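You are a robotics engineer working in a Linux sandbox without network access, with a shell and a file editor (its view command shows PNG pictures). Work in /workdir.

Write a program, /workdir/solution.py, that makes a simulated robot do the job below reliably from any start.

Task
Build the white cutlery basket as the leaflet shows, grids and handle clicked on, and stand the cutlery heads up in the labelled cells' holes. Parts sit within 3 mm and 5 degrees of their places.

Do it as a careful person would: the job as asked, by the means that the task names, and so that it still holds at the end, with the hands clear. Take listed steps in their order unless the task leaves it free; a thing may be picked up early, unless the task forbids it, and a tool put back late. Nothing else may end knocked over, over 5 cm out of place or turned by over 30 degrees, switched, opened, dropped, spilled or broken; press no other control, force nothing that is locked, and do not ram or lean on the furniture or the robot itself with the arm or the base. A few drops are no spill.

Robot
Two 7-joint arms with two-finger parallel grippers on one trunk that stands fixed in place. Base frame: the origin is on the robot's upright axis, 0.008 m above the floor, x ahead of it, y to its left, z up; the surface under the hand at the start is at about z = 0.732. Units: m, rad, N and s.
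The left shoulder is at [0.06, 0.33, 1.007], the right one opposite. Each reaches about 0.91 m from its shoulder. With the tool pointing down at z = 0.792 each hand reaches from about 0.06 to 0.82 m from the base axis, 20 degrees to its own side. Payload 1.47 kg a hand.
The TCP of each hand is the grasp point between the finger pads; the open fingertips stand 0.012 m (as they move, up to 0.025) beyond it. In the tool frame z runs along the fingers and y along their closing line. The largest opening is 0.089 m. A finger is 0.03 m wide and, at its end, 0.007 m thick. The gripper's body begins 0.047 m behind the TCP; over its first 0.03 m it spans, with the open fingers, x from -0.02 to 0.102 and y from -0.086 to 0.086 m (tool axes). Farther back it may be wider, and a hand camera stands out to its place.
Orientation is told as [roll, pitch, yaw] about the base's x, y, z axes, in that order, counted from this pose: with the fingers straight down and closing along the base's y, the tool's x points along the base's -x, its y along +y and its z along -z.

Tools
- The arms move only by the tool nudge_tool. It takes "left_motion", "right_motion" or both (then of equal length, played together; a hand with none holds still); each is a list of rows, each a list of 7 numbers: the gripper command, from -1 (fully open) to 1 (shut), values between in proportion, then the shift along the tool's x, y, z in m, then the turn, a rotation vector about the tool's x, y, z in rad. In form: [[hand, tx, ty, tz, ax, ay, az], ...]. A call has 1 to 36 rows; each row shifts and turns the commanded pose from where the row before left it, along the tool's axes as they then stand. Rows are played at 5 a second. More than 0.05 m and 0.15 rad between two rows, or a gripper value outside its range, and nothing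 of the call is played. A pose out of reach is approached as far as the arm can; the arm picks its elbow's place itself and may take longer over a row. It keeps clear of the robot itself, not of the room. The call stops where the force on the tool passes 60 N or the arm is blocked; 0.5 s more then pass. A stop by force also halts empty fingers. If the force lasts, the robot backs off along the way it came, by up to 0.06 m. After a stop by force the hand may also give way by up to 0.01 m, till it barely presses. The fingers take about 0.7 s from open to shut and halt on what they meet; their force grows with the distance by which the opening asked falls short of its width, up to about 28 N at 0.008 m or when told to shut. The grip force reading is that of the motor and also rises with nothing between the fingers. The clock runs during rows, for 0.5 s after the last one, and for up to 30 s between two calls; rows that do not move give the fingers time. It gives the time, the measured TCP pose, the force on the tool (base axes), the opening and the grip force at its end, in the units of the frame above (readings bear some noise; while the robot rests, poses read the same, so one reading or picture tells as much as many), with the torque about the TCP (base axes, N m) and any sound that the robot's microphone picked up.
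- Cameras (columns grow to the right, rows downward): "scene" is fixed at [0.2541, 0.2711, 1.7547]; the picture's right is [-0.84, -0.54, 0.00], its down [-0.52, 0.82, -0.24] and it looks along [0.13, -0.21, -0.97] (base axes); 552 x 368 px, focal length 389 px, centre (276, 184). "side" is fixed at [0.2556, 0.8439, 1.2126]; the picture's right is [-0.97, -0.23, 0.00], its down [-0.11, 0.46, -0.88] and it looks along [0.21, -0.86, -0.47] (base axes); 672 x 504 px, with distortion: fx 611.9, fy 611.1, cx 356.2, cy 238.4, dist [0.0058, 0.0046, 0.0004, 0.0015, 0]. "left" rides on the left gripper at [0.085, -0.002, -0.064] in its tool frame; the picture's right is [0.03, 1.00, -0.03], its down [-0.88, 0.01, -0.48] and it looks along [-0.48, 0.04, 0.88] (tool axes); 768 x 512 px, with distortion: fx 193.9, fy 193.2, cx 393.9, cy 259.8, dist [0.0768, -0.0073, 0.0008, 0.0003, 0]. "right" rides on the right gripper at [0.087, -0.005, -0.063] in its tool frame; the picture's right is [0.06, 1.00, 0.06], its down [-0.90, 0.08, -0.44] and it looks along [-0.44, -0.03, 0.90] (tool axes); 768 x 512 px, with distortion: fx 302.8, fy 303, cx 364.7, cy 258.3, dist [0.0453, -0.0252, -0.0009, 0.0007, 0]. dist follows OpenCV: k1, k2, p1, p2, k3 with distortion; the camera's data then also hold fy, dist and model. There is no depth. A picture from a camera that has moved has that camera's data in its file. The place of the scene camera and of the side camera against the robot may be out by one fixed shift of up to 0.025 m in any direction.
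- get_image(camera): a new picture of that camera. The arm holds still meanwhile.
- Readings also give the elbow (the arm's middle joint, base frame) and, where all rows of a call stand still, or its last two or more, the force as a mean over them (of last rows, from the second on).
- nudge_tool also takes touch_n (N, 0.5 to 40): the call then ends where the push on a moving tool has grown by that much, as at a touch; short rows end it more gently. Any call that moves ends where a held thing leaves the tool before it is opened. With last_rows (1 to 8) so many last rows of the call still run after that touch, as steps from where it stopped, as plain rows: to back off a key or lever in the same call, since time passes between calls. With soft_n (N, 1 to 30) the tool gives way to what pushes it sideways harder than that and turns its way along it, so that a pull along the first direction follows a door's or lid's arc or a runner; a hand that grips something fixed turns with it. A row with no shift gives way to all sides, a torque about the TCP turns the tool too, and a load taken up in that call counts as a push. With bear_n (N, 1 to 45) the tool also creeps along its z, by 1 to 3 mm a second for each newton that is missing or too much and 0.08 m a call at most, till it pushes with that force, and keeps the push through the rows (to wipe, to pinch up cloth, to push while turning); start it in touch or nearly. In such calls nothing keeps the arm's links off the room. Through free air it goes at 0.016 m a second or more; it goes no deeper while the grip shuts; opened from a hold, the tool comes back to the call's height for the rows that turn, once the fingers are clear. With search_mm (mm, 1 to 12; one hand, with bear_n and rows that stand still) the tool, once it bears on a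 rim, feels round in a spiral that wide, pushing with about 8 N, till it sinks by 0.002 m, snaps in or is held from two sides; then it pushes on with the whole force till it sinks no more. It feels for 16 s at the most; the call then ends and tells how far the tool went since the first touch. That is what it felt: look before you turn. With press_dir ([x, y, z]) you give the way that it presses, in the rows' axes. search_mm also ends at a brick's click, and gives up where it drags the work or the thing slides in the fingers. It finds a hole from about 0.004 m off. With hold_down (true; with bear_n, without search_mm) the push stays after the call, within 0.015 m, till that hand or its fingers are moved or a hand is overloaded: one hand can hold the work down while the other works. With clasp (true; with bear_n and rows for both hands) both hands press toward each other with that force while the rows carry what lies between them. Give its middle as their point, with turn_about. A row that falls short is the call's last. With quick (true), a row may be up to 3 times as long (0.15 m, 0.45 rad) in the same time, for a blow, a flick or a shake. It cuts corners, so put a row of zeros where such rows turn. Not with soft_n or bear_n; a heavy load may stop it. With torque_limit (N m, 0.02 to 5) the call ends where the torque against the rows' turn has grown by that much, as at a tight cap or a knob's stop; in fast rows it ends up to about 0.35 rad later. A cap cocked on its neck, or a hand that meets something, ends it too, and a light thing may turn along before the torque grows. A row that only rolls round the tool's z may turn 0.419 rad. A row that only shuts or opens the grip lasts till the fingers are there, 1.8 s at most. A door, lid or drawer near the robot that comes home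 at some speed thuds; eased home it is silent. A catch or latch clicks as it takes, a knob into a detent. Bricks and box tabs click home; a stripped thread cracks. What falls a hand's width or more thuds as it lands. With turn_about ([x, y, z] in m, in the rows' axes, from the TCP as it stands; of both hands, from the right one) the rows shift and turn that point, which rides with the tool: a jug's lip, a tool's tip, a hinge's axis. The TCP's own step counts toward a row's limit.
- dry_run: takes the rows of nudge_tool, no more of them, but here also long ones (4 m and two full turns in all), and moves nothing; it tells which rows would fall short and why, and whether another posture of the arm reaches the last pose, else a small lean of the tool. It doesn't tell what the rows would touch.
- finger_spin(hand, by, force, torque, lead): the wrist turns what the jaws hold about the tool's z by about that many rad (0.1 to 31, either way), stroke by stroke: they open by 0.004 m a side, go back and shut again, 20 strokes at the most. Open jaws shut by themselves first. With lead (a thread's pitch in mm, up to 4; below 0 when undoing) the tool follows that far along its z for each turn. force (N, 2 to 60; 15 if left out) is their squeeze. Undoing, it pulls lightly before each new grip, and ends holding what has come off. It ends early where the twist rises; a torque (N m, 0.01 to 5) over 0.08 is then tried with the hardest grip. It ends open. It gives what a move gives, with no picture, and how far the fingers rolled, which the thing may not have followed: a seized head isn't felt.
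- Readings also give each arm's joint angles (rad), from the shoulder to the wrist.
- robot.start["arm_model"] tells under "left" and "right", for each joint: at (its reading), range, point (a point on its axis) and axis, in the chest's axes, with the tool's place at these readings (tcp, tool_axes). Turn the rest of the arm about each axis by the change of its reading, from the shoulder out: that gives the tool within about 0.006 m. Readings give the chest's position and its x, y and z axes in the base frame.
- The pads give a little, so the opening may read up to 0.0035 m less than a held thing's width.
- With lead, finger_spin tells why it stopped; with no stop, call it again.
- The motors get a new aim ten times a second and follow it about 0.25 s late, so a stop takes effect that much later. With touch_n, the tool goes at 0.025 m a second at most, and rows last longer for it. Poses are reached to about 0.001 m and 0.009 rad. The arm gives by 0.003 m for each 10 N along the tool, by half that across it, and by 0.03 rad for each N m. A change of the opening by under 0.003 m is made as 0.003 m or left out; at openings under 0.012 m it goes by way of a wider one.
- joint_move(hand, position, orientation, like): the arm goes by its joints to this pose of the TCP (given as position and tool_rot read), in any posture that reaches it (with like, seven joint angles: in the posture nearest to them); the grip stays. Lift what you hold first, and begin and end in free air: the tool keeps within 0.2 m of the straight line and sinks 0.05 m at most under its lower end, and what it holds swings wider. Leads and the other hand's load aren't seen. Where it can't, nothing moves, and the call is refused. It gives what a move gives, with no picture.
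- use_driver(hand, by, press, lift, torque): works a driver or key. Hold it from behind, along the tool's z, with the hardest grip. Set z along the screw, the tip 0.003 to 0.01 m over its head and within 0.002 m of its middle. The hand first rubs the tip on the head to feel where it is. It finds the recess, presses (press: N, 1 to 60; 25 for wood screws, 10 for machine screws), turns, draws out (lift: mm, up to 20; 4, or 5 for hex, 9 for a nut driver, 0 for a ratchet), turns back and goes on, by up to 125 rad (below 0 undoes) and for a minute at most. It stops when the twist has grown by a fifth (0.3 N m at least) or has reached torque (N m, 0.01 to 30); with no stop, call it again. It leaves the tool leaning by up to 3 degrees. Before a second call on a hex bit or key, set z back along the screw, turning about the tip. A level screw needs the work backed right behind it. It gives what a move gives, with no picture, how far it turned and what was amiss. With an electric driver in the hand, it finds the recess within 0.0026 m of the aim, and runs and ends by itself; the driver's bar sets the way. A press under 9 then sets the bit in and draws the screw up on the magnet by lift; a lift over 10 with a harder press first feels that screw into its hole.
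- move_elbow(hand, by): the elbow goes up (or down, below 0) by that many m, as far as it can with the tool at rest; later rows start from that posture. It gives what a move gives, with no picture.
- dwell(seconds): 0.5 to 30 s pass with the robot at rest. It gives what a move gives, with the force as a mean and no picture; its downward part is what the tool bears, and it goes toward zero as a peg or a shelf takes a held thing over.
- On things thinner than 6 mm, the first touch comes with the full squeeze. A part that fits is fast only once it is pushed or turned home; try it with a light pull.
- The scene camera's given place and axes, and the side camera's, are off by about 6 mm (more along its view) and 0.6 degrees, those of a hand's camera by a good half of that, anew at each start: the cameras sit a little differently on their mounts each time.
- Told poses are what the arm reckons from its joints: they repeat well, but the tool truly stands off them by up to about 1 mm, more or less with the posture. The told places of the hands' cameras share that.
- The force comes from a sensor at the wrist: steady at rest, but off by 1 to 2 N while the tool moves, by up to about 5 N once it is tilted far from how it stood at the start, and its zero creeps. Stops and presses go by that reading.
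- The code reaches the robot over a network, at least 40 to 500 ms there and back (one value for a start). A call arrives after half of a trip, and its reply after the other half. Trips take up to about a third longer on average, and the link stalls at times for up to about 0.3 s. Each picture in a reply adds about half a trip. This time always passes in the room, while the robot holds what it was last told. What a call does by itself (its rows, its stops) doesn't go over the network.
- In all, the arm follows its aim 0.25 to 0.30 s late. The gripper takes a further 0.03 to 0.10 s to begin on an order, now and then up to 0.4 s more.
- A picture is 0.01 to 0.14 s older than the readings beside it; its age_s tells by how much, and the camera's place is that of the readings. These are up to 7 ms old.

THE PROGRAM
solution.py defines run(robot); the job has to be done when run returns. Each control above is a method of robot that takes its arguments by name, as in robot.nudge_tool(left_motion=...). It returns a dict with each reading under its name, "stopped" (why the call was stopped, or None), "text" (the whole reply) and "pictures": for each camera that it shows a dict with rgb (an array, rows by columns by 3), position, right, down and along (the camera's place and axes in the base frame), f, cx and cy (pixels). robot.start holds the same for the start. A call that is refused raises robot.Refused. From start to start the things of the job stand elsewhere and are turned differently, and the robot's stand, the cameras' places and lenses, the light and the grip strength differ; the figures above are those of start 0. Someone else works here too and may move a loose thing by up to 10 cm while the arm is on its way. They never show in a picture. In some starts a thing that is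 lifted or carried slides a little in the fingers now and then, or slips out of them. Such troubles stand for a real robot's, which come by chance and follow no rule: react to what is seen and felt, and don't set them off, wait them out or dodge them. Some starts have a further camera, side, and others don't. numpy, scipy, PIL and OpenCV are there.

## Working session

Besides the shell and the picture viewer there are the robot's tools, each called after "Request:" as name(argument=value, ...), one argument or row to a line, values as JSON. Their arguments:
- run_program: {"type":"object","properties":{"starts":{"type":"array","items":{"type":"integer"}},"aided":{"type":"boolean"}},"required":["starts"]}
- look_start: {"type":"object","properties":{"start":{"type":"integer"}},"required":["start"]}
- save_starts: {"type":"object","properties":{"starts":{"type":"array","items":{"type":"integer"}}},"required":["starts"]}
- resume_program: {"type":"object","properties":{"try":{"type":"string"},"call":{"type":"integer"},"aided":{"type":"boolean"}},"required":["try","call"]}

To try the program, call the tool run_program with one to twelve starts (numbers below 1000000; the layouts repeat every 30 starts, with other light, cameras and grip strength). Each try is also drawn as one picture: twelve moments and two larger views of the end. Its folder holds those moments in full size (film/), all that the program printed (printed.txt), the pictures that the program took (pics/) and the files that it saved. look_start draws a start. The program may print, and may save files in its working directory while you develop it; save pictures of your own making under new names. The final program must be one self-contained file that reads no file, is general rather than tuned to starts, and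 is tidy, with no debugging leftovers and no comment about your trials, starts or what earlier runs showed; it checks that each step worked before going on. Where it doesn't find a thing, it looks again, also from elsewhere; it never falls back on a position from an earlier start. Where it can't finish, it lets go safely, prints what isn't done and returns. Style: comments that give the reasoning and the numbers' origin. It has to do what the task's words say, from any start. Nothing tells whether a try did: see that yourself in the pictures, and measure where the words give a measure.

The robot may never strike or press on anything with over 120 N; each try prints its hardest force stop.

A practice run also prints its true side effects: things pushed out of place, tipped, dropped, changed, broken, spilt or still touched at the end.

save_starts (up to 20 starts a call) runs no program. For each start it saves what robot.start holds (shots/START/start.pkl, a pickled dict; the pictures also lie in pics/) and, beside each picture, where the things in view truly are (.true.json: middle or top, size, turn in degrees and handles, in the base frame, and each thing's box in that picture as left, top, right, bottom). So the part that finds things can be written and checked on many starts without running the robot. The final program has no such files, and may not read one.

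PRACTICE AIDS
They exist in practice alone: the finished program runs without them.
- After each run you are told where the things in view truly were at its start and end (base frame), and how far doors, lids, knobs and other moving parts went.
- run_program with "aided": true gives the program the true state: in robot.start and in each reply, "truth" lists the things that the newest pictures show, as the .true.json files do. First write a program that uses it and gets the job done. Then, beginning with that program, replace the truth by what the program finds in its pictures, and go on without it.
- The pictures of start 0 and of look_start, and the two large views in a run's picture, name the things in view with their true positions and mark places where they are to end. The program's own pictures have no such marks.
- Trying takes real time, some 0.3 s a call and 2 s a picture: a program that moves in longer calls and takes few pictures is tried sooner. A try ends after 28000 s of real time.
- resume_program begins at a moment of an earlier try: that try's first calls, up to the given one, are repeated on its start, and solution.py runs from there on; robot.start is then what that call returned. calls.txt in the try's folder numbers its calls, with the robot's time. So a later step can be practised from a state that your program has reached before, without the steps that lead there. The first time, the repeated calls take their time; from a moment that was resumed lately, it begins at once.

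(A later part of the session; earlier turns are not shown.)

```bash
cd /workdir && cat src/i_plan.py src/j_fit.py
```

```text
# ----------------------------------------------------------------------------------------------
# Choosing the hand and the grip
# ----------------------------------------------------------------------------------------------

HOVER = 0.014    # a carried part first stops this far over its goal, as it may have slid in the fingers
STANDOFF = 0.04  # this far from its grip the open hand is clear of the part

# A place and the poses that lead into it, in the basket's axes. A part meets nothing above `mouth`
# and is let go at most `fall` over the place.
Goal = collections.namedtuple("Goal", "place entry mouth fall")
Pick = collections.namedtuple("Pick", "part twin stance way opening")
Put = collections.namedtuple("Put", "goal stance height way opening")
Plan = collections.namedtuple("Plan", "arm grip pick put")


def way_out(space, arm, stance, gap):
    """The clearer of two ways for the open hand to come or go, with its clearance and end stance."""
    ways = [(0.0, None, None)]
    for way in (-stance.T[:3, 2], EZ)[:2 if stance.T[2, 2] < -0.3 else 1]:
        poses = [pose(way * d) @ stance.T for d in np.linspace(0, STANDOFF, 4)]
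        out = space.stance(arm, poses[-1], stance.joints)
        if out:
            ways.append((min(space.gap([(hand_shape(gap), T)]) for T in poses), way, out))
    return max(ways, key=lambda way: min(way[0], 0.006))


def plan_pick(space, arm, part, twin, grip):
    """The cost and the details of taking the part with this grip, or None."""
    T = part.T @ twin @ grip.T
    stance = space.stance(arm, T)
    if not stance or space.gap([(hand_shape(grip.width), T)]) < 0 or not space.stance(arm, raised(T, 0.12), stance.joints):
        return None
    for spare, need in ((0.028, 0.006), (0.016, 0.004), (0.01, 0.002), (0.006, 0.0003)):
        clearance, way, out = way_out(space, arm, stance, grip.width + spare)
        if clearance > need:
            return stance.cost + 3 * ramp(need, 0.004, 0), Pick(part, twin, out, way, grip.width + spare)
    return None


def plan_put(space, arm, goal, grip):
    """The cost and the details of bringing a part in this grip to the goal, or None."""
    def is_clear(height, opening):
        return space.gap([(hand_shape(gap), raised(T, height)) for gap in (grip.width, opening)]) > 0.5 * MM

    T = space.scene.basket @ goal.place @ grip.T
    hover = space.stance(arm, raised(T, goal.mouth + HOVER))
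    if not hover or not space.stance(arm, raised(hover.T, 0.04), hover.joints):
        return None
    for step in (space.scene.basket @ step @ grip.T for step in goal.entry):
        if space.gap([(hand_shape(grip.width), step)]) < 0 or not space.stance(arm, step, hover.joints):
            return None
    for opening in (opening for opening in grip.releases if is_clear(goal.fall, opening)):
        heights = np.arange(0, goal.mouth + HOVER, 0.002)[::-1]
        height = min(itertools.takewhile(lambda height: is_clear(height, opening), heights), default=np.inf)
        height += MM * (height > 0)  # something is in the way there, so keep a margin
        if low := height <= goal.fall and space.stance(arm, raised(T, height), hover.joints):
            clearance, way, _ = way_out(space, arm, low, opening)
            if clearance > 0:
                return max(hover.cost, low.cost) + 25 * height, Put(goal, hover, height, way, opening)
    return None


def plan_transfer(rig, parts, goals, failed):
    """The best plan that takes one of the parts to one of the goals; plans like failed ones cost more."""
    def complete(option):
        arm, part, twin, grip = option
        pick = plan_pick(spaces[part], arm, part, twin, grip)
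        puts = filter(None, (plan_put(spaces[part], arm, goal, grip) for goal in goals))
        put = pick and min(itertools.islice(puts, 2), key=lambda put: put[0], default=None)
        return put and (pick[0] + put[0], Plan(arm, grip, pick[1], put[1]))

    def cost(arm, part, twin, grip):
        across = ramp(part.middle[1] * np.sign(arm.linkage.shoulder[1]), 0.05, -0.15)
        # The part that is hardest to reach goes first, while the nearest seats are still free.
        handy = ramp(norm(part.middle - arm.linkage.shoulder), 0.68, 0.55) * (part.kind.name == "grid")
        alike = sum(plan.arm is arm and apart(plan.grip.T, grip.T)[1] < 0.15 for plan in failed)
        return grip.cost + 5 * across + 3 * handy + 1.5 * alike

    spaces = {part: Space(rig.scene, rig.scene.bodies(part)) for part in parts}
    options = [(arm, part, twin, grip) for arm in rig.arms for part in parts for twin in part.kind.twins[::2]
               for grip in part.kind.grips if (part.T @ twin @ grip.T)[2, 2] < 0.15]
    return cheapest(((cost(*option), option) for option in options), complete)


def plan_finish(rig, part, place, mouth):
    """The best (arm, grip, stance over it) for the last touch to a part in its place, or None."""
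    def complete(option):
        arm, grip = option
        put = plan_put(space, arm, Goal(place, [], mouth, 0), grip)
        clearance = space.gap([(hand_shape(grip.width), rig.scene.basket @ place @ grip.T)])
        return put and (put[0] + 3 * ramp(clearance, 0.005, 0.001), (arm, grip, put[1].stance))

    space = Space(rig.scene, rig.scene.bodies(part))
    return cheapest(((grip.cost, (arm, grip)) for arm in rig.arms for grip in part.kind.finishes), complete)


def lay_bys(scene, part, rest):
    """Goals on the board's front half with room for the part and the fingers, handiest first."""
    kind, others = part.kind, np.vstack([apply(T, shape.skin) for shape, T in scene.bodies(part)])
    goals = []
    for x, y, quarter in itertools.product((-125, -155), sorted(range(-80, 321, 40), key=abs), (0, 2, 1, 3)):
        T = pose(np.array([x, y, 0]) * scene.unit, rot(EZ * quarter * np.pi / 2) @ rest) @ pose(-kind.shape.skin.mean(0))
        T = raised(T, -apply(T, kind.shape.skin)[:, 2].min())
        room = min(shape.distance(apply(inv(at), others)).min() for shape, at in part.bodies(scene.basket @ T))
        if room > 0.02 and kind.offset(part.T, scene.basket @ T) > 0.03:
            goals.append(Goal(T, [], 0.01, 0.007))
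    return goals[:12]


# ----------------------------------------------------------------------------------------------
# Taking one part to its place
# ----------------------------------------------------------------------------------------------

SEATED = 0.002  # a part counts as home within this height of its seat; the task allows 3 mm
WIDE_SEARCH = (20, 10, 5, 2.5, 1.5), 0.02  # reaches and expected slide for a basket that has been moved
# After a miss, a part is tried this many times its play to the side.
DITHERS = [(0, 0), (0, 0), (0, 1), (0, -1), (1, 0), (-1, 0), (1, 1), (-1, -1), (1, -1), (-1, 1)]


class Transfer:
    """Carries out a plan. One hand works, and the other one's camera watches from the side."""

    def __init__(self, rig, plan):
        self.rig, self.scene, (self.arm, self.grip, self.pick, self.put) = rig, rig.scene, plan
        self.part, self.kind = self.pick.part, self.pick.part.kind
        self.watcher, self.post = rig.other(self.arm), None

    @property
    def goal(self):
        return self.scene.basket @ self.put.goal.place

    @property
    def height(self):
        return self.part.T[2, 3] - self.goal[2, 3]

    def post_watcher(self):
        """Have the other camera look at the goal, out of the working arm's way."""
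        if self.post and apart(self.watcher.tool, self.post.T)[0] < 0.005:
            return
        stances = [Stance(self.arm.tool, self.arm.joints, 0), self.pick.stance, self.put.stance]
        hand, hover = hand_shape(self.grip.width), raised(self.goal, self.put.goal.mouth + HOVER)
        bodies = [(hand, raised(stance.T, up)) for stance in stances for up in (-0.03, 0.03)]
        space = Space(self.scene, self.scene.bodies() + bodies + self.part.bodies(hover),
                      [(self.arm, stance.joints) for stance in stances])
        points = apply(hover, self.kind.shape.skin)
        points = points[points[:, 2] < points[:, 2].min() + 0.02][::3]
        self.post = self.rig.vantage(self.watcher, points, 1.0 if self.watcher is self.rig.right else -1.0, 0.85, 0.2,
                                     space, self.scene.bodies(self.part) + [(hand, self.put.stance.T)])
        try:
            if not self.post:
                raise Trouble("no place to watch from")
            self.rig.travel(self.watcher, self.post, has_right_of_way=False)
        except Trouble:
            self.rig.park(self.watcher)

    def check_neighbours(self, view):
        """Someone may have put another part where the hand is about to go."""
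        for part in self.scene.parts:
            if part is not self.part and not part.seated and norm(part.middle - self.part.middle) < 0.22:
                _, counts = fit_pose(part.kind.shape, part.T, [view], self.scene.bodies(part), (4, 2.5),
                                     [0.002] * 3 + [0.03] * 3, pose(part.kind.middle))
                if counts[0, 1] > 30 and share(counts) < 0.35:
                    self.scene.lose(part)
                    raise Trouble(f"a {part.kind.name} is no longer where it was")

    def check_part(self, views):
        """Refine the part's pose by the pictures so far; if it has stirred, by the last one alone.

        Pictures from along the hand's way tell little about height and tilt, so those are kept.
        """
        level = inv(self.part.T) @ pose(self.part.middle)
        for own, reaches, slide, enough in ((views, (4, 2, 1.5), MM, 0.4), (views[-1:], (8, 4, 2, 1.5), 0.003, FOUND)):
            T, counts = fit_pose(self.kind.shape, self.part.T, own, self.scene.bodies(self.part), reaches,
                                 (slide, slide, 0.0001, 0.001, 0.001, 20 * slide), level)
            if counts[-1, 1] < 15 or share(counts[-1]) > enough:
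                self.part.T, views[:] = self.scene.settled(self.kind, T), own
                return
        raise Trouble(f"the {self.kind.name} is no longer where it was")

    def fetch(self):
        """Come down to the part in stages, looking again at each, then grip it and lift it clear."""
        arm, part, pick, views = self.arm, self.part, self.pick, []
        self.rig.travel_over(arm, pick.stance)
        self.post_watcher()
        arm.set_gap(pick.opening)
        for standoff in (STANDOFF, 0, 0):
            views.append(self.rig.picture(arm))
            self.check_part(views)
            T = pose(standoff * pick.way) @ part.T @ pick.twin @ self.grip.T
            if apart(T, arm.aim)[0] > 0.01:
                self.check_neighbours(views[-1])
            if apart(T, arm.aim)[0] > 0.6 * MM and not arm.feel(T) and apart(T, arm.tool)[0] > 2 * MM:
                raise Trouble(f"the hand met something on its way to the {self.kind.name}")
        arm.set_gap(0)
        if abs(arm.gap - self.grip.width) > 0.0025:
            raise Trouble(f"the fingers shut to {arm.gap / MM:.1f} mm, which is not the {self.kind.name}")
        arm.part, arm.held, arm.width = part, inv(self.grip.T), self.grip.width
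        if not arm.feel(raised(arm.aim, 0.025), force=15):
            raise Trouble(f"the {self.kind.name} did not come free")

    def gauge(self):
        """Measure the part against the basket in both cameras, so that their own errors cancel."""
        def fit(start):
            T, counts = fit_pose(self.kind.shape, self.part.T @ pads @ start @ inv(pads), views, others, (5, 2.5, 1.5, 1),
                                 (0.003, 0.001, 0.003, 0.01, 0.1, 0.01), pads)
            return T, share(counts)

        views, others = [self.rig.picture(arm) for arm in self.rig.arms], self.scene.bodies(self.part)
        counts = self.scene.register(views)
        if counts[:, 1].sum() > 50 and share(counts) < FOUND > share(self.scene.register(views, *WIDE_SEARCH)):
            self.scene.sure = False
            raise Trouble("the basket is no longer where it was")
        # Between flat pads a part can only slide along them and turn about the closing line.
        pads = inv(self.arm.held) @ shift(z=fingertip(self.grip.width) - 0.007)
        T, quality = fit(np.eye(4))
        if quality < 0.75:
            slides = itertools.product((0, 0.008, -0.008), (0, 0.008), (0, 0.15, -0.15, 0.35, -0.35, 0.6, -0.6))
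            T, quality = max((fit(shift(x, 0, z) @ turn(EY, angle)) for x, z, angle in slides), key=lambda fit: fit[1])
        if quality < 0.5:
            raise Trouble(f"the {self.kind.name} is not to be seen in the fingers")
        self.part.T, self.arm.held = T, inv(self.arm.tool) @ T

    def steer(self, T):
        """Bring the part to T. If the arm ends farther from its aim than it should, the rest is added on."""
        arm = self.arm
        for _ in range(2):
            if not arm.feel(T @ inv(arm.held)):
                raise Trouble(f"the {self.kind.name} met something over its place")
            if apart(arm.aim, arm.tool)[0] < 1.3 * MM:
                return
            arm.aim = arm.tool

    def align(self, aside):
        """Hold the part just over the mouth of its place, measuring till little is left to correct."""
        for _ in range(4):
            self.gauge()
            T = raised(self.goal, self.put.goal.mouth + 0.004)
            miss = self.kind.offset(self.part.T, raised(T, self.part.T[2, 3] - T[2, 3]))
            if self.kind.offset(self.arm.held, inv(self.grip.T)) > 0.006:
                self.replan([self.put.goal])
            self.steer(aside @ T)
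            if miss < 1.5 * self.kind.play:
                return

    def replan(self, goals):
        """Plan the rest of the way for the part as it sits in the fingers now."""
        self.grip = self.grip._replace(T=inv(self.arm.held))
        space = Space(self.scene, self.scene.bodies(self.part))
        put = next(filter(None, (plan_put(space, self.arm, goal, self.grip) for goal in goals)), None)
        if not put:
            raise Trouble(f"the {self.kind.name} has slid too far in the fingers")
        self.put = put[1]

    def bring(self):
        self.rig.travel_over(self.arm, self.put.stance)
        self.post_watcher()
        if not self.arm.feel(self.put.stance.T):
            self.arm.move(raised(self.arm.aim, 0.015), speed=0.03)

    def lower(self, height, force, speed):
        return self.arm.feel(raised(self.arm.aim, height - self.height), force=force, speed=speed)

    def insert(self):
        """Feel the part into its place and let go. True if it was felt or heard to go home."""
        arm, goal = self.arm, self.put.goal
        self.bring()
        for dither in DITHERS:
            aside = shift(*np.array(dither) * self.kind.play)
            self.align(aside)
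            free, arm.heard_snap = arm.force, False
            if goal.entry:
                arm.feel(*(aside @ self.scene.basket @ T @ inv(arm.held) for T in goal.entry), force=7, speed=0.02)
            self.lower(max(goal.fall - 0.004, self.put.height), 3, 0.012)
            if self.height < goal.fall + MM:
                break
            arm.move(raised(arm.tool, goal.mouth + 0.005 - self.height), speed=0.03)
        else:
            raise Trouble(f"the {self.kind.name} did not go in")
        home = False
        if self.put.height > 0:
            self.lower(self.put.height, 4, 0.025)
        elif self.kind.snaps:
            self.lower(0, 3, 0.02)
            depth = arm.press(arm.held[:3, 3], self.goal[2, 3] - 0.003, free)
            home = arm.heard_snap and depth < self.goal[2, 3] + SEATED
        else:
            home = not self.lower(-0.003, 4, 0.02) and abs(self.height) < SEATED
        self.let_go()
        return home

    def deliver(self):
        """Insert the part, starting afresh after a mishap as long as it is still in the hand."""
        for _ in range(2):
            try:
                return self.insert()
            except Trouble:
                if not self.arm.part or not self.scene.sure:
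                    raise
                self.arm.feel(raised(self.arm.tool, 0.02), force=10)
        return self.insert()

    def set_down(self):
        self.bring()
        self.lower(-0.02, 2.5, 0.008)
        self.let_go()

    def give_back(self):
        """Free the hand after a mishap: a part that it still holds is laid on the board."""
        arm = self.arm
        for rest in self.kind.rests:
            with contextlib.suppress(Trouble):
                if arm.part:
                    self.replan(lay_bys(self.scene, self.part, rest))
                    self.set_down()
        with contextlib.suppress(Trouble):
            if arm.part:
                arm.feel(raised(arm.aim, -0.015 - self.rig.height(arm, arm.aim)), force=3, speed=0.012)
                self.let_go()
        arm.set_gap(arm.asked_gap or max(arm.gap + 0.006, self.put.opening))
        if self.rig.height(arm, arm.tool) < TRAVEL_HEIGHT:
            arm.feel(arm.tool @ shift(z=-STANDOFF), force=10)

    def let_go(self):
        arm = self.arm
        arm.part = None
        arm.move(arm.tool)  # takes any push off the part first
        arm.set_gap(self.put.opening)
        if not arm.feel(pose(STANDOFF * self.put.way) @ arm.aim, force=6):
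            raise Trouble(f"the hand caught on the {self.kind.name}")
```

```bash
cd /workdir && cat src/k_job.py
```

```text
# ----------------------------------------------------------------------------------------------
# The job
# ----------------------------------------------------------------------------------------------

# The grey dividers are sought last, when all that may hide them or look like them is known.
NUMBERS = {"grid": 3, "handle": 1, "fork": 2, "spoon": 2, "teaspoon": 2, "divider": 2}


class Seat:
    def __init__(self, kind, place):
        self.kind, self.place, self.part = kind, pose(np.array(place) * kind.shape.unit), None
        self.goals = [Goal(self.place @ twin, [self.place @ step @ twin for step in kind.entry], kind.mouth, kind.guided - MM)
                      for twin in kind.twins[:2]]

    def misfit(self, part, basket):
        """How far the part is over this seat, and how far off the way into it."""
        over = part.middle[2] - apply(basket @ self.place, self.kind.middle)[2]
        return over, norm((part.middle - apply(basket @ self.place, self.kind.middle))[:2])

    def holds(self, part, basket):
        over, aside = self.misfit(part, basket)
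        return abs(over) < self.kind.guided and aside < 0.006


class Job:
    def __init__(self, robot):
        self.rig = Rig(robot)
        self.scene, self.seats, self.flaws = None, [], []

    def overview(self):
        """Pictures from high up that show the whole board, and the basket's rough pose in them."""
        views = []
        for ahead, lean in ((0.42, 0.4), (0.5, 0.6), (0.33, 0.3)):
            for arm in self.rig.arms:
                T = hand_pose(arm.linkage.shoulder * [1, 0.7, 1] + [ahead, 0.05, 0.11], 0, lean)
                stance = self.rig.space(arm).stance(arm, T)
                if stance:
                    arm.swing(T, stance.joints)
            views += [self.rig.picture(arm) for arm in self.rig.arms]
            score, guess = find_board(views, 0.75)
            if score > 0.4:
                return views, guess
        raise Trouble("the board was not found")

    def zone_views(self, arm, middle):
        """Pictures of a patch of the board from the left, the right, above and the front."""
        side = 1 if arm is self.rig.left else -1
        return self.rig.look(arm, middle[None], [(side * 1.3, 0.5, 0.29), (0, 0, 0.3), (-side * 1.4, 0.6, 0.28),
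                                                 (0, 0.7, 0.28)])

    def survey(self):
        rig = self.rig
        far, guess = self.overview()
        rig.scene, close = Scene(guess, 1.0), []
        for arm, side in ((rig.right, -1), (rig.left, 1)):
            close += rig.look(arm, rig.scene.point([[0, 0, RIM[2]]]),
                              [(side * 1.5, 0.6, 0.24), (0, 0, 0.19), (0, 0.65, 0.2), (-side * 1.4, 0.6, 0.25)])
            far += self.zone_views(arm, rig.scene.point([-50, side * 260, 20]))
            rig.park(arm)
        basket, scale, quality = calibrate(close, far, guess)
        if quality < FOUND:
            raise Trouble("the basket's rim was not found")
        rig.scene = self.scene = Scene(basket, scale)
        self.scene.learn_colours(close + far)
        self.scene.search(close + far, self.missing())
        self.scene.lost += list(self.scene.point([(-80, 220, 20), (-80, -260, 20)]))  # for what is still missing
        divider, grid, handle = self.scene.kinds[:3]
        # The leaflet's order. The grids go on from the left, so that the next gap faces the watcher.
        self.seats = ([Seat(divider, (0, y, FLOOR)) for y in (SLOT_Y, -SLOT_Y)]
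                      + [Seat(grid, (0, y, RIM[2] - PLUG)) for y in (CELL_Y, 0, -CELL_Y)]
                      + [Seat(handle, (SOCKET[0], 0, HANDLE_SEAT))]
                      + [Seat(kind, (0, y + hole, FLOOR)) for kind, y in self.scene.read_labels(close)
                         for hole in (HOLE_Y, -HOLE_Y)])

    def missing(self):
        kinds = {kind.name: kind for kind in self.scene.kinds}
        wanted = collections.Counter({kinds[name]: number for name, number in NUMBERS.items()})
        return wanted - collections.Counter(part.kind for part in self.scene.parts)

    def loose(self, kind=None):
        return [part for part in self.scene.parts if not part.seated and kind in (None, part.kind)]

    def find_basket(self):
        """Find the basket anew, near its last place or by the board."""
        scene = self.scene
        views = [view for arm in self.rig.arms for view in self.zone_views(arm, scene.point([0, 0, RIM[2]]))]
        for guess in (scene.basket, find_board(views, scene.basket[2, 3])[1]):
            last = scene.basket
            scene.move_basket(guess)
            scene.sure = share(scene.register(views, *WIDE_SEARCH)) > FOUND
            if scene.sure:
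                return
            scene.move_basket(last)
        raise Trouble("the basket was not found again")

    def find_parts(self, kind):
        """Look for lost parts where they were last, then all over till there is one of this kind."""
        scene = self.scene
        zones = list(scene.point([(-50, 260, 20), (-50, -260, 20), (-130, 0, 20), (60, 90, 20), (60, -90, 20)]))
        while self.missing() and (scene.lost or zones and not self.loose(kind)):
            middle = (scene.lost or zones).pop(0)
            views = self.zone_views(self.rig.left if middle[1] > 0 else self.rig.right, middle)
            if len(views) > 1:
                scene.search(views, self.missing())
        scene.lost.clear()
        if not self.loose(kind):
            raise Trouble(f"no {kind.name} was found")

    def plan_direct(self, seat, parts, failed):
        """Cutlery that no hand could square afterwards is let go as low as can be."""
        short = seat.kind.head and not plan_finish(self.rig, parts[0], seat.place, 0.04)
        return (short and plan_transfer(self.rig, parts, [goal._replace(fall=0.012) for goal in seat.goals], failed)
                or plan_transfer(self.rig, parts, seat.goals, failed))

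    def plan_detour(self, parts, failed):
        """A plan that lays one of the parts where it is easier to take, or moves what hems it in."""
        def distance(other):
            return min(norm(other.middle - part.middle) for part in parts)

        for part in sorted(self.loose(), key=distance):
            for rest in part.kind.rests if distance(part) < 0.12 else ():
                if plan := plan_transfer(self.rig, [part], lay_bys(self.scene, part, rest), failed):
                    return plan
        for part in parts:
            self.scene.lose(part)
        raise Trouble(f"there is no way to take the {parts[0].kind.name}")

    def carry(self, seat, failed):
        """Put a part into the seat. True if it was felt or heard to go home."""
        self.find_parts(seat.kind)
        seat.part = next((part for part in self.loose(seat.kind) if seat.holds(part, self.scene.basket)), None)
        if seat.part:  # pulling it out again could lift the basket
            return False
        for _ in range(4):
            parts = self.loose(seat.kind)
            direct = self.plan_direct(seat, parts, failed)
            plan = direct or self.plan_detour(parts, failed)
            transfer = Transfer(self.rig, plan)
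            try:
                transfer.fetch()
                if direct:
                    home, seat.part = transfer.deliver(), transfer.part
                    return home
                transfer.set_down()
            except Trouble:
                failed.append(plan)
                transfer.give_back()
                if direct and seat.misfit(transfer.part, self.scene.basket)[1] < 0.006:
                    seat.part = transfer.part  # it left the hand right over its seat, so it may be in it
                else:
                    self.scene.lose(transfer.part)
                raise
        raise Trouble(f"no {seat.kind.name} can be taken to its place")

    def vacate(self, seat):
        self.scene.lose(seat.part)
        seat.part = None
        raise Trouble(f"the {seat.kind.name} is not in its place")

    def locate(self, seat):
        """Find the part at its seat in both cameras or, failing that, from other places."""
        def fit(start):
            return fit_pose(kind.whole, place @ pivot @ start @ inv(pivot), views, scene.bodies(part), (5, 3, 1.5, 1),
                            (0.001, 0.001, 0.002, 0.05, 0.05, 0.3), pivot)

        scene, kind, part, pivot = self.scene, seat.kind, seat.part, shift(z=seat.kind.guided)
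        if kind.head:  # it stands on its flat foot, or else it leans by 7 degrees against the hole's edge
            leans = [np.eye(4)] + [turn(rot(EZ * angle) @ EX, 0.12) for angle in spaced(np.pi, 0.8)]
            starts = [lean @ turn(EZ, yaw) for lean in leans for yaw in (0, 0.5, -0.5)]
        else:
            starts = [shift(z=height) for height in np.arange(0, kind.guided + 0.004, 0.005)]
        views = [self.rig.picture(arm) for arm in self.rig.arms]
        for arm in (None, *self.rig.arms):
            views += self.rig.look(arm, part.middle[None] + 0.05 * EZ, [(0.6, 0.9, 0.2)]) if arm else []
            scene.register(views)
            place = scene.basket @ seat.place
            T, counts = max(map(fit, starts), key=lambda fit: share(fit[1]))
            if share(counts) > FOUND:
                part.T = T
                return
        self.vacate(seat)

    def come_over(self, seat, mouth):
        """Bring a hand near the part in its seat; returns what plan_finish does."""
        plan = plan_finish(self.rig, seat.part, seat.place, mouth)
        if not plan:
            raise Trouble(f"no hand can get at the {seat.kind.name} in its place")
        arm, grip, hover = plan
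        self.rig.travel_over(arm, hover)
        arm.set_gap(grip.width)
        return plan

    def push_home(self, seat):
        """Push on the part with shut fingers; True if it clicks or is felt at its seat's height."""
        place, (over, _) = self.scene.basket @ seat.place, seat.misfit(seat.part, self.scene.basket)
        arm, push, hover = self.come_over(seat, max(0, over))
        free, arm.heard_snap, point = arm.force, False, EZ * fingertip(0)
        touched = not arm.feel(hover.T, raised(place @ push.T, -0.006), speed=0.015)
        level, depth = (apply(T, point)[2] for T in (place @ push.T, arm.tool))
        if touched and seat.kind.snaps:
            depth = arm.press(point, level - 0.004, free)
        arm.move(hover.T, speed=0.05)
        return arm.heard_snap or abs(depth - level) < 0.0035

    def square(self, seat):
        """Pinch a head by its faces and stand the piece upright; True if the pads lay flat on it."""
        place, flat = self.scene.basket @ seat.place, False
        arm, grip, hover = self.come_over(seat, 0.04)
        # The pads turn the head and take out a lean toward them; one along them has to be followed.
        hole, axis = EZ * seat.kind.guided, place[:3, :3].T @ seat.part.T[:3, 2]
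        leaning = place @ about(hole, turn(EX, -axis[1] * (abs(axis[1]) > 0.06))) @ grip.T
        if arm.move(hover.T, speed=0.1) and arm.feel(leaning):
            arm.set_gap(0)
            flat = arm.feel(place @ grip.T, speed=0.015) and 0.0003 < arm.gap < 0.006
            arm.set_gap(grip.width)
        arm.move(hover.T, speed=0.05)
        self.rig.face(arm, apply(place, [hole]), (0, 0.9, 0.2))  # from above, its camera sees the head edge-on
        return flat

    def stand_upright(self, seat):
        """A piece that drops into its hole may spin or tip, so square it till it is seen to be right.

        The cameras tell a head's turn to 4 degrees at best; flat pads set it to within 1 degree.
        """
        def is_upright(turned):
            self.locate(seat)
            off = np.degrees(rotvec(inv(self.scene.basket @ seat.place) @ seat.part.T))
            return norm(off[:2]) < 4 and abs(off[2]) < turned

        self.locate(seat)
        for _ in range(4):
            flat = False
            with contextlib.suppress(Trouble):
                flat = self.square(seat)
            if is_upright(20 if flat else 5):
                return
        self.flaws.append(f"a {seat.kind.name} stands askew in its hole")

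    def drive_home(self, seat, home):
        """A divider is hidden in its slot, so it is checked by touch alone; the rest also by sight."""
        def is_seen_within(height):
            self.locate(seat)
            over, aside = seat.misfit(seat.part, self.scene.basket)
            return over < height and aside < 0.004

        if not home and (not seat.kind.snaps or is_seen_within(seat.kind.guided + MM)):
            home = self.push_home(seat)
        if not home or seat.kind.snaps and not is_seen_within(SEATED):
            self.vacate(seat)

    def fill(self, seat, failed):
        if not self.scene.sure:
            self.find_basket()
        home = not seat.part and self.carry(seat, failed)
        if seat.kind.head:
            self.stand_upright(seat)
        else:
            self.drive_home(seat, home)
        seat.part.T, seat.part.seated = self.scene.basket @ seat.place, True

    def do(self):
        persist(self.survey, 3)
        for seat in self.seats:
            persist(functools.partial(self.fill, seat, []), 8)

    def clear_hands(self):
        for arm in sorted(self.rig.arms, key=lambda arm: -arm.tool[2, 3]):
            with contextlib.suppress(Trouble):
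                self.rig.park(arm)


def persist(step, attempts):
    for _ in range(attempts - 1):
        try:
            return step()
        except Trouble as trouble:
            print(f"Trying again: {trouble}.")
    return step()


def run(robot):
    job = Job(robot)
    try:
        job.do()
    except (Trouble, robot.Refused) as trouble:
        left = [seat.kind.name for seat in job.seats if not (seat.part and seat.part.seated)] or NUMBERS
        job.flaws.append(f"{trouble}; not fitted: {', '.join(left)}")
    job.clear_hands()
    print(f"Not done: {'; '.join(job.flaws)}." if job.flaws else "The basket is built and the cutlery stands in it.")
```

```bash
cd /workdir && cat src/c_shapes.py | sed -n 1,346p
```

```text
# ----------------------------------------------------------------------------------------------
# Models of the kit and the hand
# ----------------------------------------------------------------------------------------------

# What an edge looks like, going outward across it.
OUTLINE, BRIGHT_INSIDE, DARK_INSIDE, ANY_STEP = 0, 1, -1, 2


def spaced(half, step):
    """Evenly spread offsets within +-half, about a step apart."""
    count = max(1, round(2 * half / step))
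    return (np.arange(count) + 0.5) * 2 * half / count - half


class Shape:
    """A model made of boxes with rounded edges, rims of rods and plates, and marks drawn on its faces.

    Sizes are given in mm and multiplied by the scale. `colour` names the colour within its outline.
    """

    def __init__(self, scale=1.0, colour=None):
        self.unit, self.colour = scale * MM, colour
        self.boxes, self.rims, self.marks = [], [], []

    def box(self, centre, size, rounding=0.0):
        self.boxes.append((np.array(centre) * self.unit, (np.array(size) / 2 - rounding) * self.unit,
                           rounding * self.unit))
        return self

    def _ellipse(self, centre, size):
        a, b = np.diag(size)[np.flatnonzero(size)] / 2
        angle = spaced(np.pi, 0.3)[:, None]
        radial, along = a * np.cos(angle) + b * np.sin(angle), b * np.cos(angle) - a * np.sin(angle)
        return (centre + radial) * self.unit, unit(along), unit(radial)

    def end(self, centre, diameter, facing):
        self.rims.append((*self._ellipse(centre, (diameter, diameter, 0)), facing, OUTLINE))
        return self

    def plate(self, outline, thickness):
        """A bare metal plate across x; its outline is given upward as (half width, z)."""
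        for (a, b), side, facing in itertools.product(itertools.pairwise(outline), (-1, 1), (EX, -EX)):
            a, b = (facing * thickness / 2 + (0, side * y, z) for y, z in (a, b))
            points = (a + b) / 2 + np.outer(spaced(norm(b - a) / 2, 3), unit(b - a))
            along = unit(b - a) + 0 * points
            self.rims.append((points * self.unit, along, side * np.cross(along, EX), facing, ANY_STEP))

    def oval(self, centre, size, facing, look):
        """An ellipse on a face; its size is 0 along `facing`."""
        self.marks.append((*self._ellipse(centre, size), facing, look))

    def frame(self, centre, size, facing, look):
        """A rectangle on a face; its size is 0 along `facing`."""
        for a, b in itertools.permutations(np.flatnonzero(size)):
            for side in (-1, 1) if size[a] > 6 else ():
                along, out = np.eye(3)[a], side * np.eye(3)[b]
                points = centre + out * size[b] / 2 + np.outer(spaced(size[a] / 2 - 1, 3), along)
                self.marks.append((points * self.unit, along + 0 * points, out + 0 * points, facing, look))

    def edges(self, eye, up):
        """Rows of (point, tangent, outward, look) for the edges that face the eye.

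        The light comes from above, so a face that looks up is brighter than the sides next to it.
        """
        rows = [np.zeros((0, 10))]
        if self.colour:
            points, along, one, two, rounding = self._box_edges
            out = unit(np.cross(along, eye - points))
            out *= np.sign(np.sum(out * (one + two), 1, keepdims=True))
            outline = np.all(out * (one + two) >= 0, axis=1)
            rows.append(np.column_stack([points + rounding * out, along, out, np.full(len(out), OUTLINE)])[outline])
            for top, side in ((one, two), (two, one)):
                crease = ((rounding[:, 0] == 0) & (top @ up > 0.8) & (np.sum(unit(eye - points) * top, 1) > 0.2)
                          & (np.sum(unit(eye - points) * side, 1) > 0.25))
                rows.append(np.column_stack([points, along, side - top, np.full(len(out), BRIGHT_INSIDE)])[crease])
        for points, along, out, facing, look in self.rims:
            rim = ((eye - points) @ facing > 0) != (np.sum((eye - points) * out, 1) > 0)
            rows.append(np.column_stack([points, along, unit(out + facing), np.full(len(points), look)])[rim])
        for points, along, out, facing, look in self.marks:
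            faced = unit(eye - points) @ facing > 0.25
            rows.append(np.column_stack([points, along, out, np.full(len(points), look)])[faced])
        return np.vstack(rows)

    def _box_edges(self):
        """Points along the boxes' edges with their tangents, their two faces' normals and the rounding."""
        rows = []
        for (centre, half, rounding), a, s, t in itertools.product(self.boxes, range(3), (-1, 1), (-1, 1)):
            along, one, two = np.roll(np.diag([1, s, t]), a, axis=1)
            rows += [[*(centre + (one + two) * half + step * along), *along, *one, *two, rounding]
                     for step in spaced(half[a], 2.5 * MM) if half[a] > MM]
        return np.split(np.array(rows), [3, 6, 9, 12], axis=1)

    def entry(self, points, eye):
        """The share of the way from the eye to each point (in the shape's axes) that is free of it."""
        free = np.ones(len(points))
        way = (points - eye).T
        steep = 1 / np.where(abs(way) < 1e-9, 1e-9, way).copy()
        for centre, half, rounding in self.boxes:
            core = half + 0.65 * rounding - 0.2 * MM  # a little small, so that its own edges show
            a, b = (np.atleast_2d(centre + side * core - eye).T * steep for side in (-1, 1))
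            inward = np.minimum(a, b).max(0).clip(0)
            free = np.where(inward < np.minimum(np.maximum(a, b).min(0), free), inward, free)
        return free

    def hides(self, points, eye):
        return self.entry(points, eye) < 1

    def distance(self, points):
        """Distance of points (in the shape's axes) from its surface, negative inside."""
        gaps = []
        for centre, half, rounding in self.boxes:
            x, y, z = (abs(points[..., i] - centre[i]) - half[i] for i in range(3))
            outside = np.sqrt(x.clip(0) ** 2 + y.clip(0) ** 2 + z.clip(0) ** 2)
            gaps.append(outside + np.maximum(np.maximum(x, y), z).clip(max=0) - rounding)
        return np.min(gaps, axis=0)

    def skin(self):
        """Points along the boxes' edges, 6 mm apart: closer than a finger is thick."""
        points = []
        for (centre, half, rounding), a, s, t in itertools.product(self.boxes, range(3), (-1, 1), (-1, 1)):
            length = half[a] + rounding
            steps = np.linspace(-length, length, int(length / 0.003) + 2)
            points.append(centre + np.roll([0, s, t], a) * (half + 0.8 * rounding) + np.outer(steps, np.eye(3)[a]))
        return np.vstack(points)


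WIDEST = 0.0887


def fingertip(gap):
    """How far the fingertips stand beyond the TCP; they swing on an arc (found by touching a top)."""
    return 0.0244 - 2.35 * (gap - 0.018) ** 2


@functools.lru_cache(maxsize=64)
def hand_shape(gap, margin=0.0, with_camera=True):
    """The gripper in tool axes, as measured in pictures from the other hand; margin in mm."""
    shape, tip, half = Shape(), fingertip(gap) / MM, gap / MM / 2

    def block(*spans):
        shape.box(np.mean(spans, axis=1), np.ptp(spans, axis=1) + 2 * margin)

    for side in (-1, 1):
        block((-15, 15), side * np.array([half, half + 8.5]), (tip - 15, tip))
        block((-15, 15), side * np.array([half, half + 13.5]), (tip - 42, tip - 15))
        block((-15, 15), side * np.array([half - 2, half + 24]), (tip - 60, tip - 42))
        block((-15, 15), side * np.array([half / 2, 55 + 0.74 * half]), (-85, tip - 54))
    block((-30, 30), (-51, 51), (-80, -37))
    block((-58, 38), (-50, 50), (-150, -78))
    block((-45, 45), (-55, 55), (-290, -150))
    if with_camera:
        block((72, 112), (-15, 15), (-100, -60))
        block((38, 80), (-8, 8), (-125, -90))
    return shape


def open_fingertips():
    shape = Shape(colour="black")
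    for side in (-1, 1):
        shape.box((0, side * (WIDEST / MM + 9) / 2, 4.2), (30, 9, 16), 2)
    return shape


# The kit's drawing sizes in mm. One common factor, measured on the basket, scales all of them.
# The basket's axes: origin under its middle, y along it, x toward the side with the sockets.
RIM = np.array([51.6, 255.2, 81.2])
WALL, FLOOR = 3.0, 3.7
SLOT_Y, CELL_Y, HOLE_Y = 42.3, 84.5, 20.6
SOCKET = np.array([32.8, 42.6, 73.2])
HANDLE_SEAT = 45.8
PLUG, GRID_TOP = 6.1, 17.3
ROD = 104.5
BOARD, BOARD_X = np.array([305.8, 745.5, 11.6]), -38.0


def basket_shape(scale):
    shape = Shape(scale)
    width, length, height = RIM
    shape.frame((0, 0, height), (width, length, 0), EZ, BRIGHT_INSIDE)
    shape.frame((0, 0, height), (width - 2 * WALL, length - 2 * WALL, 0), EZ, DARK_INSIDE)
    shape.box((0, 0, FLOOR / 2), (width, length, FLOOR))
    for side in (-1, 1):
        shape.box((side * (width - WALL) / 2, 0, height / 2), (WALL, length, height))
        shape.box((0, side * (length - WALL) / 2, height / 2), (width, WALL, height))
        shape.box(SOCKET * [1, side, 1] - [0, 0, 16], (15, 15, 32))
        shape.oval(SOCKET * [1, side, 1], (15, 15, 0), EZ, BRIGHT_INSIDE)
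    return shape


def board_shape(scale):
    """The board's wooden holders, in the basket's axes."""
    shape = Shape(scale)
    for side in (-1, 1):
        shape.box((0, side * 129.5, 9), (76, 35, 18))
        shape.box((67, 271.5 + side * SOCKET[1], 10.5), (20, 20, 21))
    for y in (165.5, 177.7, 208.8, 221):
        shape.box((-37.5, y, 7.5), (49, 7, 15))
    for x in (-129, -51, -4):
        shape.box((x, -258, 7), (8, 220, 14))
    return shape


# The tool's pose in the part's axes, the fingers' opening on the part and those to let it go, best first.
Grip = collections.namedtuple("Grip", "T width releases cost")

FLAT = rot(EY * -np.pi / 2)


class Kind:
    """One sort of part. Its axes are the basket's when it is fitted; its origin goes in first.

    `mouth` is how far over its seat it first meets the basket, below `guided` the basket guides
    it, and `play` is how far off it may come (all given in mm). `entry` are poses, counted from
    its seat, that it passes on the way in.
    """

    def __init__(self, name, shape, middle, mouth, guided, play, snaps=False, head=None):
        self.name, self.shape, self.snaps, self.head = name, shape, snaps, head
        self.middle = EZ * middle * shape.unit
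        self.mouth, self.guided, self.play = mouth * shape.unit, guided * shape.unit, play * MM
        self.whole = copy.copy(shape)
        self.whole.rims = shape.rims + (head.rims if head else [])
        self.twins = [np.eye(4), turn(EZ, np.pi)]
        self.laid = FLAT if head else np.eye(3)
        self.rests = [self.laid]  # the ways in which it can be put down, best first
        self.grips, self.finishes, self.entry = [], [], []

    def offset(self, A, B):
        """How far the part's farthest point moves between two poses, not counting turns onto itself."""
        skin = self.shape.skin[::7]
        return min(norm(apply(A @ twin, skin) - apply(B, skin)).max() for twin in self.twins)

    def pinch(self, point, past, closing, approach, width, cost):
        """Grips whose fingertips end `past` mm beyond the point, with the camera on either side."""
        width = width * self.shape.unit
        place = np.array(point) * self.shape.unit + approach * (past * MM - fingertip(width))
        releases = width + np.array([0.018, 0.012] if self.head else [0.01])  # a falling head needs room
        return [Grip(pose(place, np.column_stack([np.cross(y, approach), y, approach])), width, releases, cost)
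                for y in (closing, -closing)]

    def pushes(self, top, on_corner):
        """Shut fingers on the part's top, with the middle of their ends or with their lowest corner."""
        return [Grip(hand_pose(EZ * top * self.shape.unit, 0, lean)
                     @ shift(0.015 * np.sign(lean) * on_corner, 0, -fingertip(0)), 0, [0], abs(lean)) for lean in LEANS[:7]]


# Upright grips are best; leaning ones reach farther. The pads stay flat on the part either way.
LEANS = np.radians([0, 12, -12, 24, -24, 36, -36, 48, -48, 58, -58, 68, -68])


def divider_kind(scale):
    kind = Kind("divider", Shape(scale, "grey").box((0, 0, 38.2), (45, 4, 76.4)), 38.2, RIM[2] - FLOOR, 63, 1.1)
    kind.twins += [T @ about(kind.middle, turn(EY, np.pi)) for T in kind.twins]
    for lean in LEANS:
        kind.grips += kind.pinch((0, 0, 76.4 - 9), 9 * np.cos(2 * lean).clip(0.4), EY, rot(EY * lean) @ -EZ, 4, abs(lean))
    # Lying flat, it is taken by two edges, with the fingers' lowest corner 0.7 mm over the top.
    for (closing, width, z, cost), down, lean in itertools.product(
            ((EX, 45, 64, 2), (EX, 45, 42, 2.5), (EZ, 76.4, 38.2, 3)), (EY, -EY), LEANS[:9]):
        approach, along = (rot(closing * lean) @ way for way in (down, np.cross(down, closing) * np.sign(lean)))
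        kind.grips += kind.pinch(EZ * z + 1.3 * down - 15 / scale * along, 0, closing, approach, width, cost + 2 * abs(lean))
    kind.finishes = kind.pushes(76.4, on_corner=True)
    kind.rests = [rot(EX * np.pi / 2), rot(EX * -np.pi / 2), kind.laid]
    return kind


def grid_kind(scale):
    shape = Shape(scale, "teal").box((0, 0, (PLUG + GRID_TOP) / 2), (51.6, 83.5, GRID_TOP - PLUG))
    shape.box((0, 0, PLUG / 2), (45, 78, PLUG))
    for side in (-1, 1):
        shape.oval((0, side * HOLE_Y, GRID_TOP), (14.5, 14.5, 0), EZ, DARK_INSIDE)
        shape.oval((0, side * HOLE_Y, 0), (14.5, 14.5, 0), -EZ, DARK_INSIDE)
    kind = Kind("grid", shape, (PLUG + GRID_TOP) / 2, GRID_TOP - PLUG, 3.2, 1.1, snaps=True)
    # The plug has 0.3 mm of room a side, less than the arm can keep to. So one corner dips in 2 mm
    # clear of the walls and slides up to them, and only then is the grid levelled.
    dipped = about(np.array([-22.5, 39, 0]) * shape.unit, turn((-0.06, -0.1, 0), 1))
    kind.entry = [pose(np.array(place) * MM) @ dipped for place in ((2, -2, 13), (2, -2, 3), (-1.3, 0, 3))]
    kind.entry += [pose(np.array(place) * MM) for place in ((-1.3, 0.3, 3), (0, 0, 3))]
    kind.finishes = kind.pushes(GRID_TOP, on_corner=True)
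    for lean, y in itertools.product(LEANS, (0, 12, -12, 24, -24)):
        # The plate is as wide as the rim, so the fingers' lowest corner ends 1.5 mm over its underside.
        tips = (0, y + 15 * np.sin(lean) * np.cos(lean), PLUG + 1.5 + 15 * abs(np.sin(lean)) / scale)
        kind.grips += kind.pinch(tips, 0, EX, rot(EX * lean) @ -EZ, 51.6, 1.5 * abs(lean) + abs(y) / 40)
        if abs(lean) < 0.3:  # on the table, right beside the board, only its top 5 mm can be had
            kind.grips += kind.pinch(tips, -5, EX, rot(EX * lean) @ -EZ, 51.6, 3 + 5 * abs(lean) + abs(y) / 40)
    # A grid that has fallen on its face or its side is righted in two steps, by way of standing on end.
    kind.rests += [rot(EX * np.pi / 2), rot(EX * -np.pi / 2), rot(EX * np.pi), FLAT, FLAT.T]
    for lean, side in itertools.product(LEANS[:11], (-1, 1)):
        tips = (0, 8 * side, GRID_TOP - 2 - 15 * abs(np.sin(lean)) / scale)
        kind.grips += kind.pinch(tips, 0, EX, rot(EX * lean) @ EZ, 51.6, 4 + abs(lean))
        kind.grips += kind.pinch((13 * side, 0, GRID_TOP / 2), 0, EZ, rot(EZ * lean) @ EX * -side, GRID_TOP, 4 + abs(lean))
    return kind


def handle_kind(scale):
    shape = Shape(scale, "teal").box((0, 0, 89.4), (11.4, 98, 18), 3.5)
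    legs = (-SOCKET[1], SOCKET[1])
    for y in legs:
        shape.box((0, y, 44), (7.2, 7.2, 88), 3.6).end((0, y, 0), 4.5, -EZ)
    kind = Kind("handle", shape, 89.4, RIM[2] - PLUG + GRID_TOP - HANDLE_SEAT, 21, 1.8, snaps=True)
    # Lying flat or far off, it is taken by a leg, with the fingers' corner 3.2 mm past its axis.
    for y, side, (z, lean) in itertools.product(legs, (-1, 1), ((73, 0), (72, 0.25), (71, 0.5), (68, 0.8), (40, 0))):
        approach, along = (np.array([side, 1, 1]) * (rot(EY * lean) @ way) for way in (EX, EZ))
        kind.grips += kind.pinch((3.2 * side, y, z) - 15 * along, 0, EY, approach, 7.2, 3 + abs(lean - 0.25))
    for lean in LEANS:
        kind.grips += kind.pinch((0, 0, 89.4), 11, EX, rot(EX * lean) @ -EZ, 11.4, abs(lean))
    kind.finishes, kind.rests = kind.pushes(98.4, on_corner=False), [FLAT, FLAT.T, kind.laid]
    return kind


def cutlery_kind(scale, name, colour, outline, edge):
    """A round handle, a flat neck and a head with this outline and thickness at its edge."""
    shape = Shape(scale, colour).box((0, 0, ROD / 2), (11.2, 11.2, ROD), 5.6)
    shape.end((0, 0, 0), 7, -EZ).end((0, 0, ROD), 7, EZ)
    head, (_, start), (half, end) = Shape(scale), outline[0], np.max(outline, axis=0)
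    head.box((0, 0, (ROD + start) / 2), (2, 5.4, start - ROD)).plate([(2.7, ROD + 2), (2.7, start)], 2)
    head.box((0, 0, (start + end) / 2), (4, 2 * half, end - start)).plate(outline, edge)
    top = RIM[2] - PLUG + GRID_TOP - FLOOR
    kind = Kind(name, shape, ROD / 2, top, top - 12, 2.0, head=head)
    # At 68 mm the fingers just clear the rack's upper rail. Over the rail they only get a shallow
    # hold, but one that lets the piece down to within 7 mm of the floor.
    deep = itertools.product((68, 50), (9, 4.5), (0, 0.12, -0.12, 0.24, -0.24), (0, 0.2, -0.2, 0.4, -0.4, 0.7, -0.7))
    shallow = itertools.product([99], (2.4, 1.8), [0], spaced(0.2, 0.08))
    for z, past, lean, roll in (*deep, *shallow):
        for axes in (rot(EZ * roll), rot(EZ * (roll + np.pi))):
            kind.grips += kind.pinch((0, 0, z), past, axes @ EY, axes @ rot(EY * lean) @ EX, 11.2,
                                     abs(68 - z) / 12 + (9 - past) / 5 + abs(lean) + abs(roll))
    # Once it stands in its hole, fingers that shut on the head's faces turn it square.
    for gap, y, z, lean in itertools.product((44, 32, 22), (0, -7), (0, 9), [*LEANS, 0.52, -0.52, 1.4, -1.4]):
        grips = kind.pinch((0, y, (start + end) / 2 + z), 8, EX, rot(EX * lean) @ -EZ, gap,
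                           abs(lean) + (44 - gap - y + 2 * z) / 25)
        kind.finishes += [grip._replace(releases=[grip.width]) for grip in grips]
    return kind


def kit(scale):
    def bowl(start, width, length):
        return [(width / 2 * np.sin(a), start + length / 2 * (1 - np.cos(a))) for a in np.linspace(0.2, np.pi, 16)]

    return [divider_kind(scale), grid_kind(scale), handle_kind(scale),
            cutlery_kind(scale, "fork", "blue", [(2.7, 130.5), (10.8, 141), (10.8, 150), (9.7, 184.5)], 2),
            cutlery_kind(scale, "spoon", "red", bowl(128, 34.4, 53), 1),
            cutlery_kind(scale, "teaspoon", "yellow", bowl(115.5, 23.9, 36), 1)]
```

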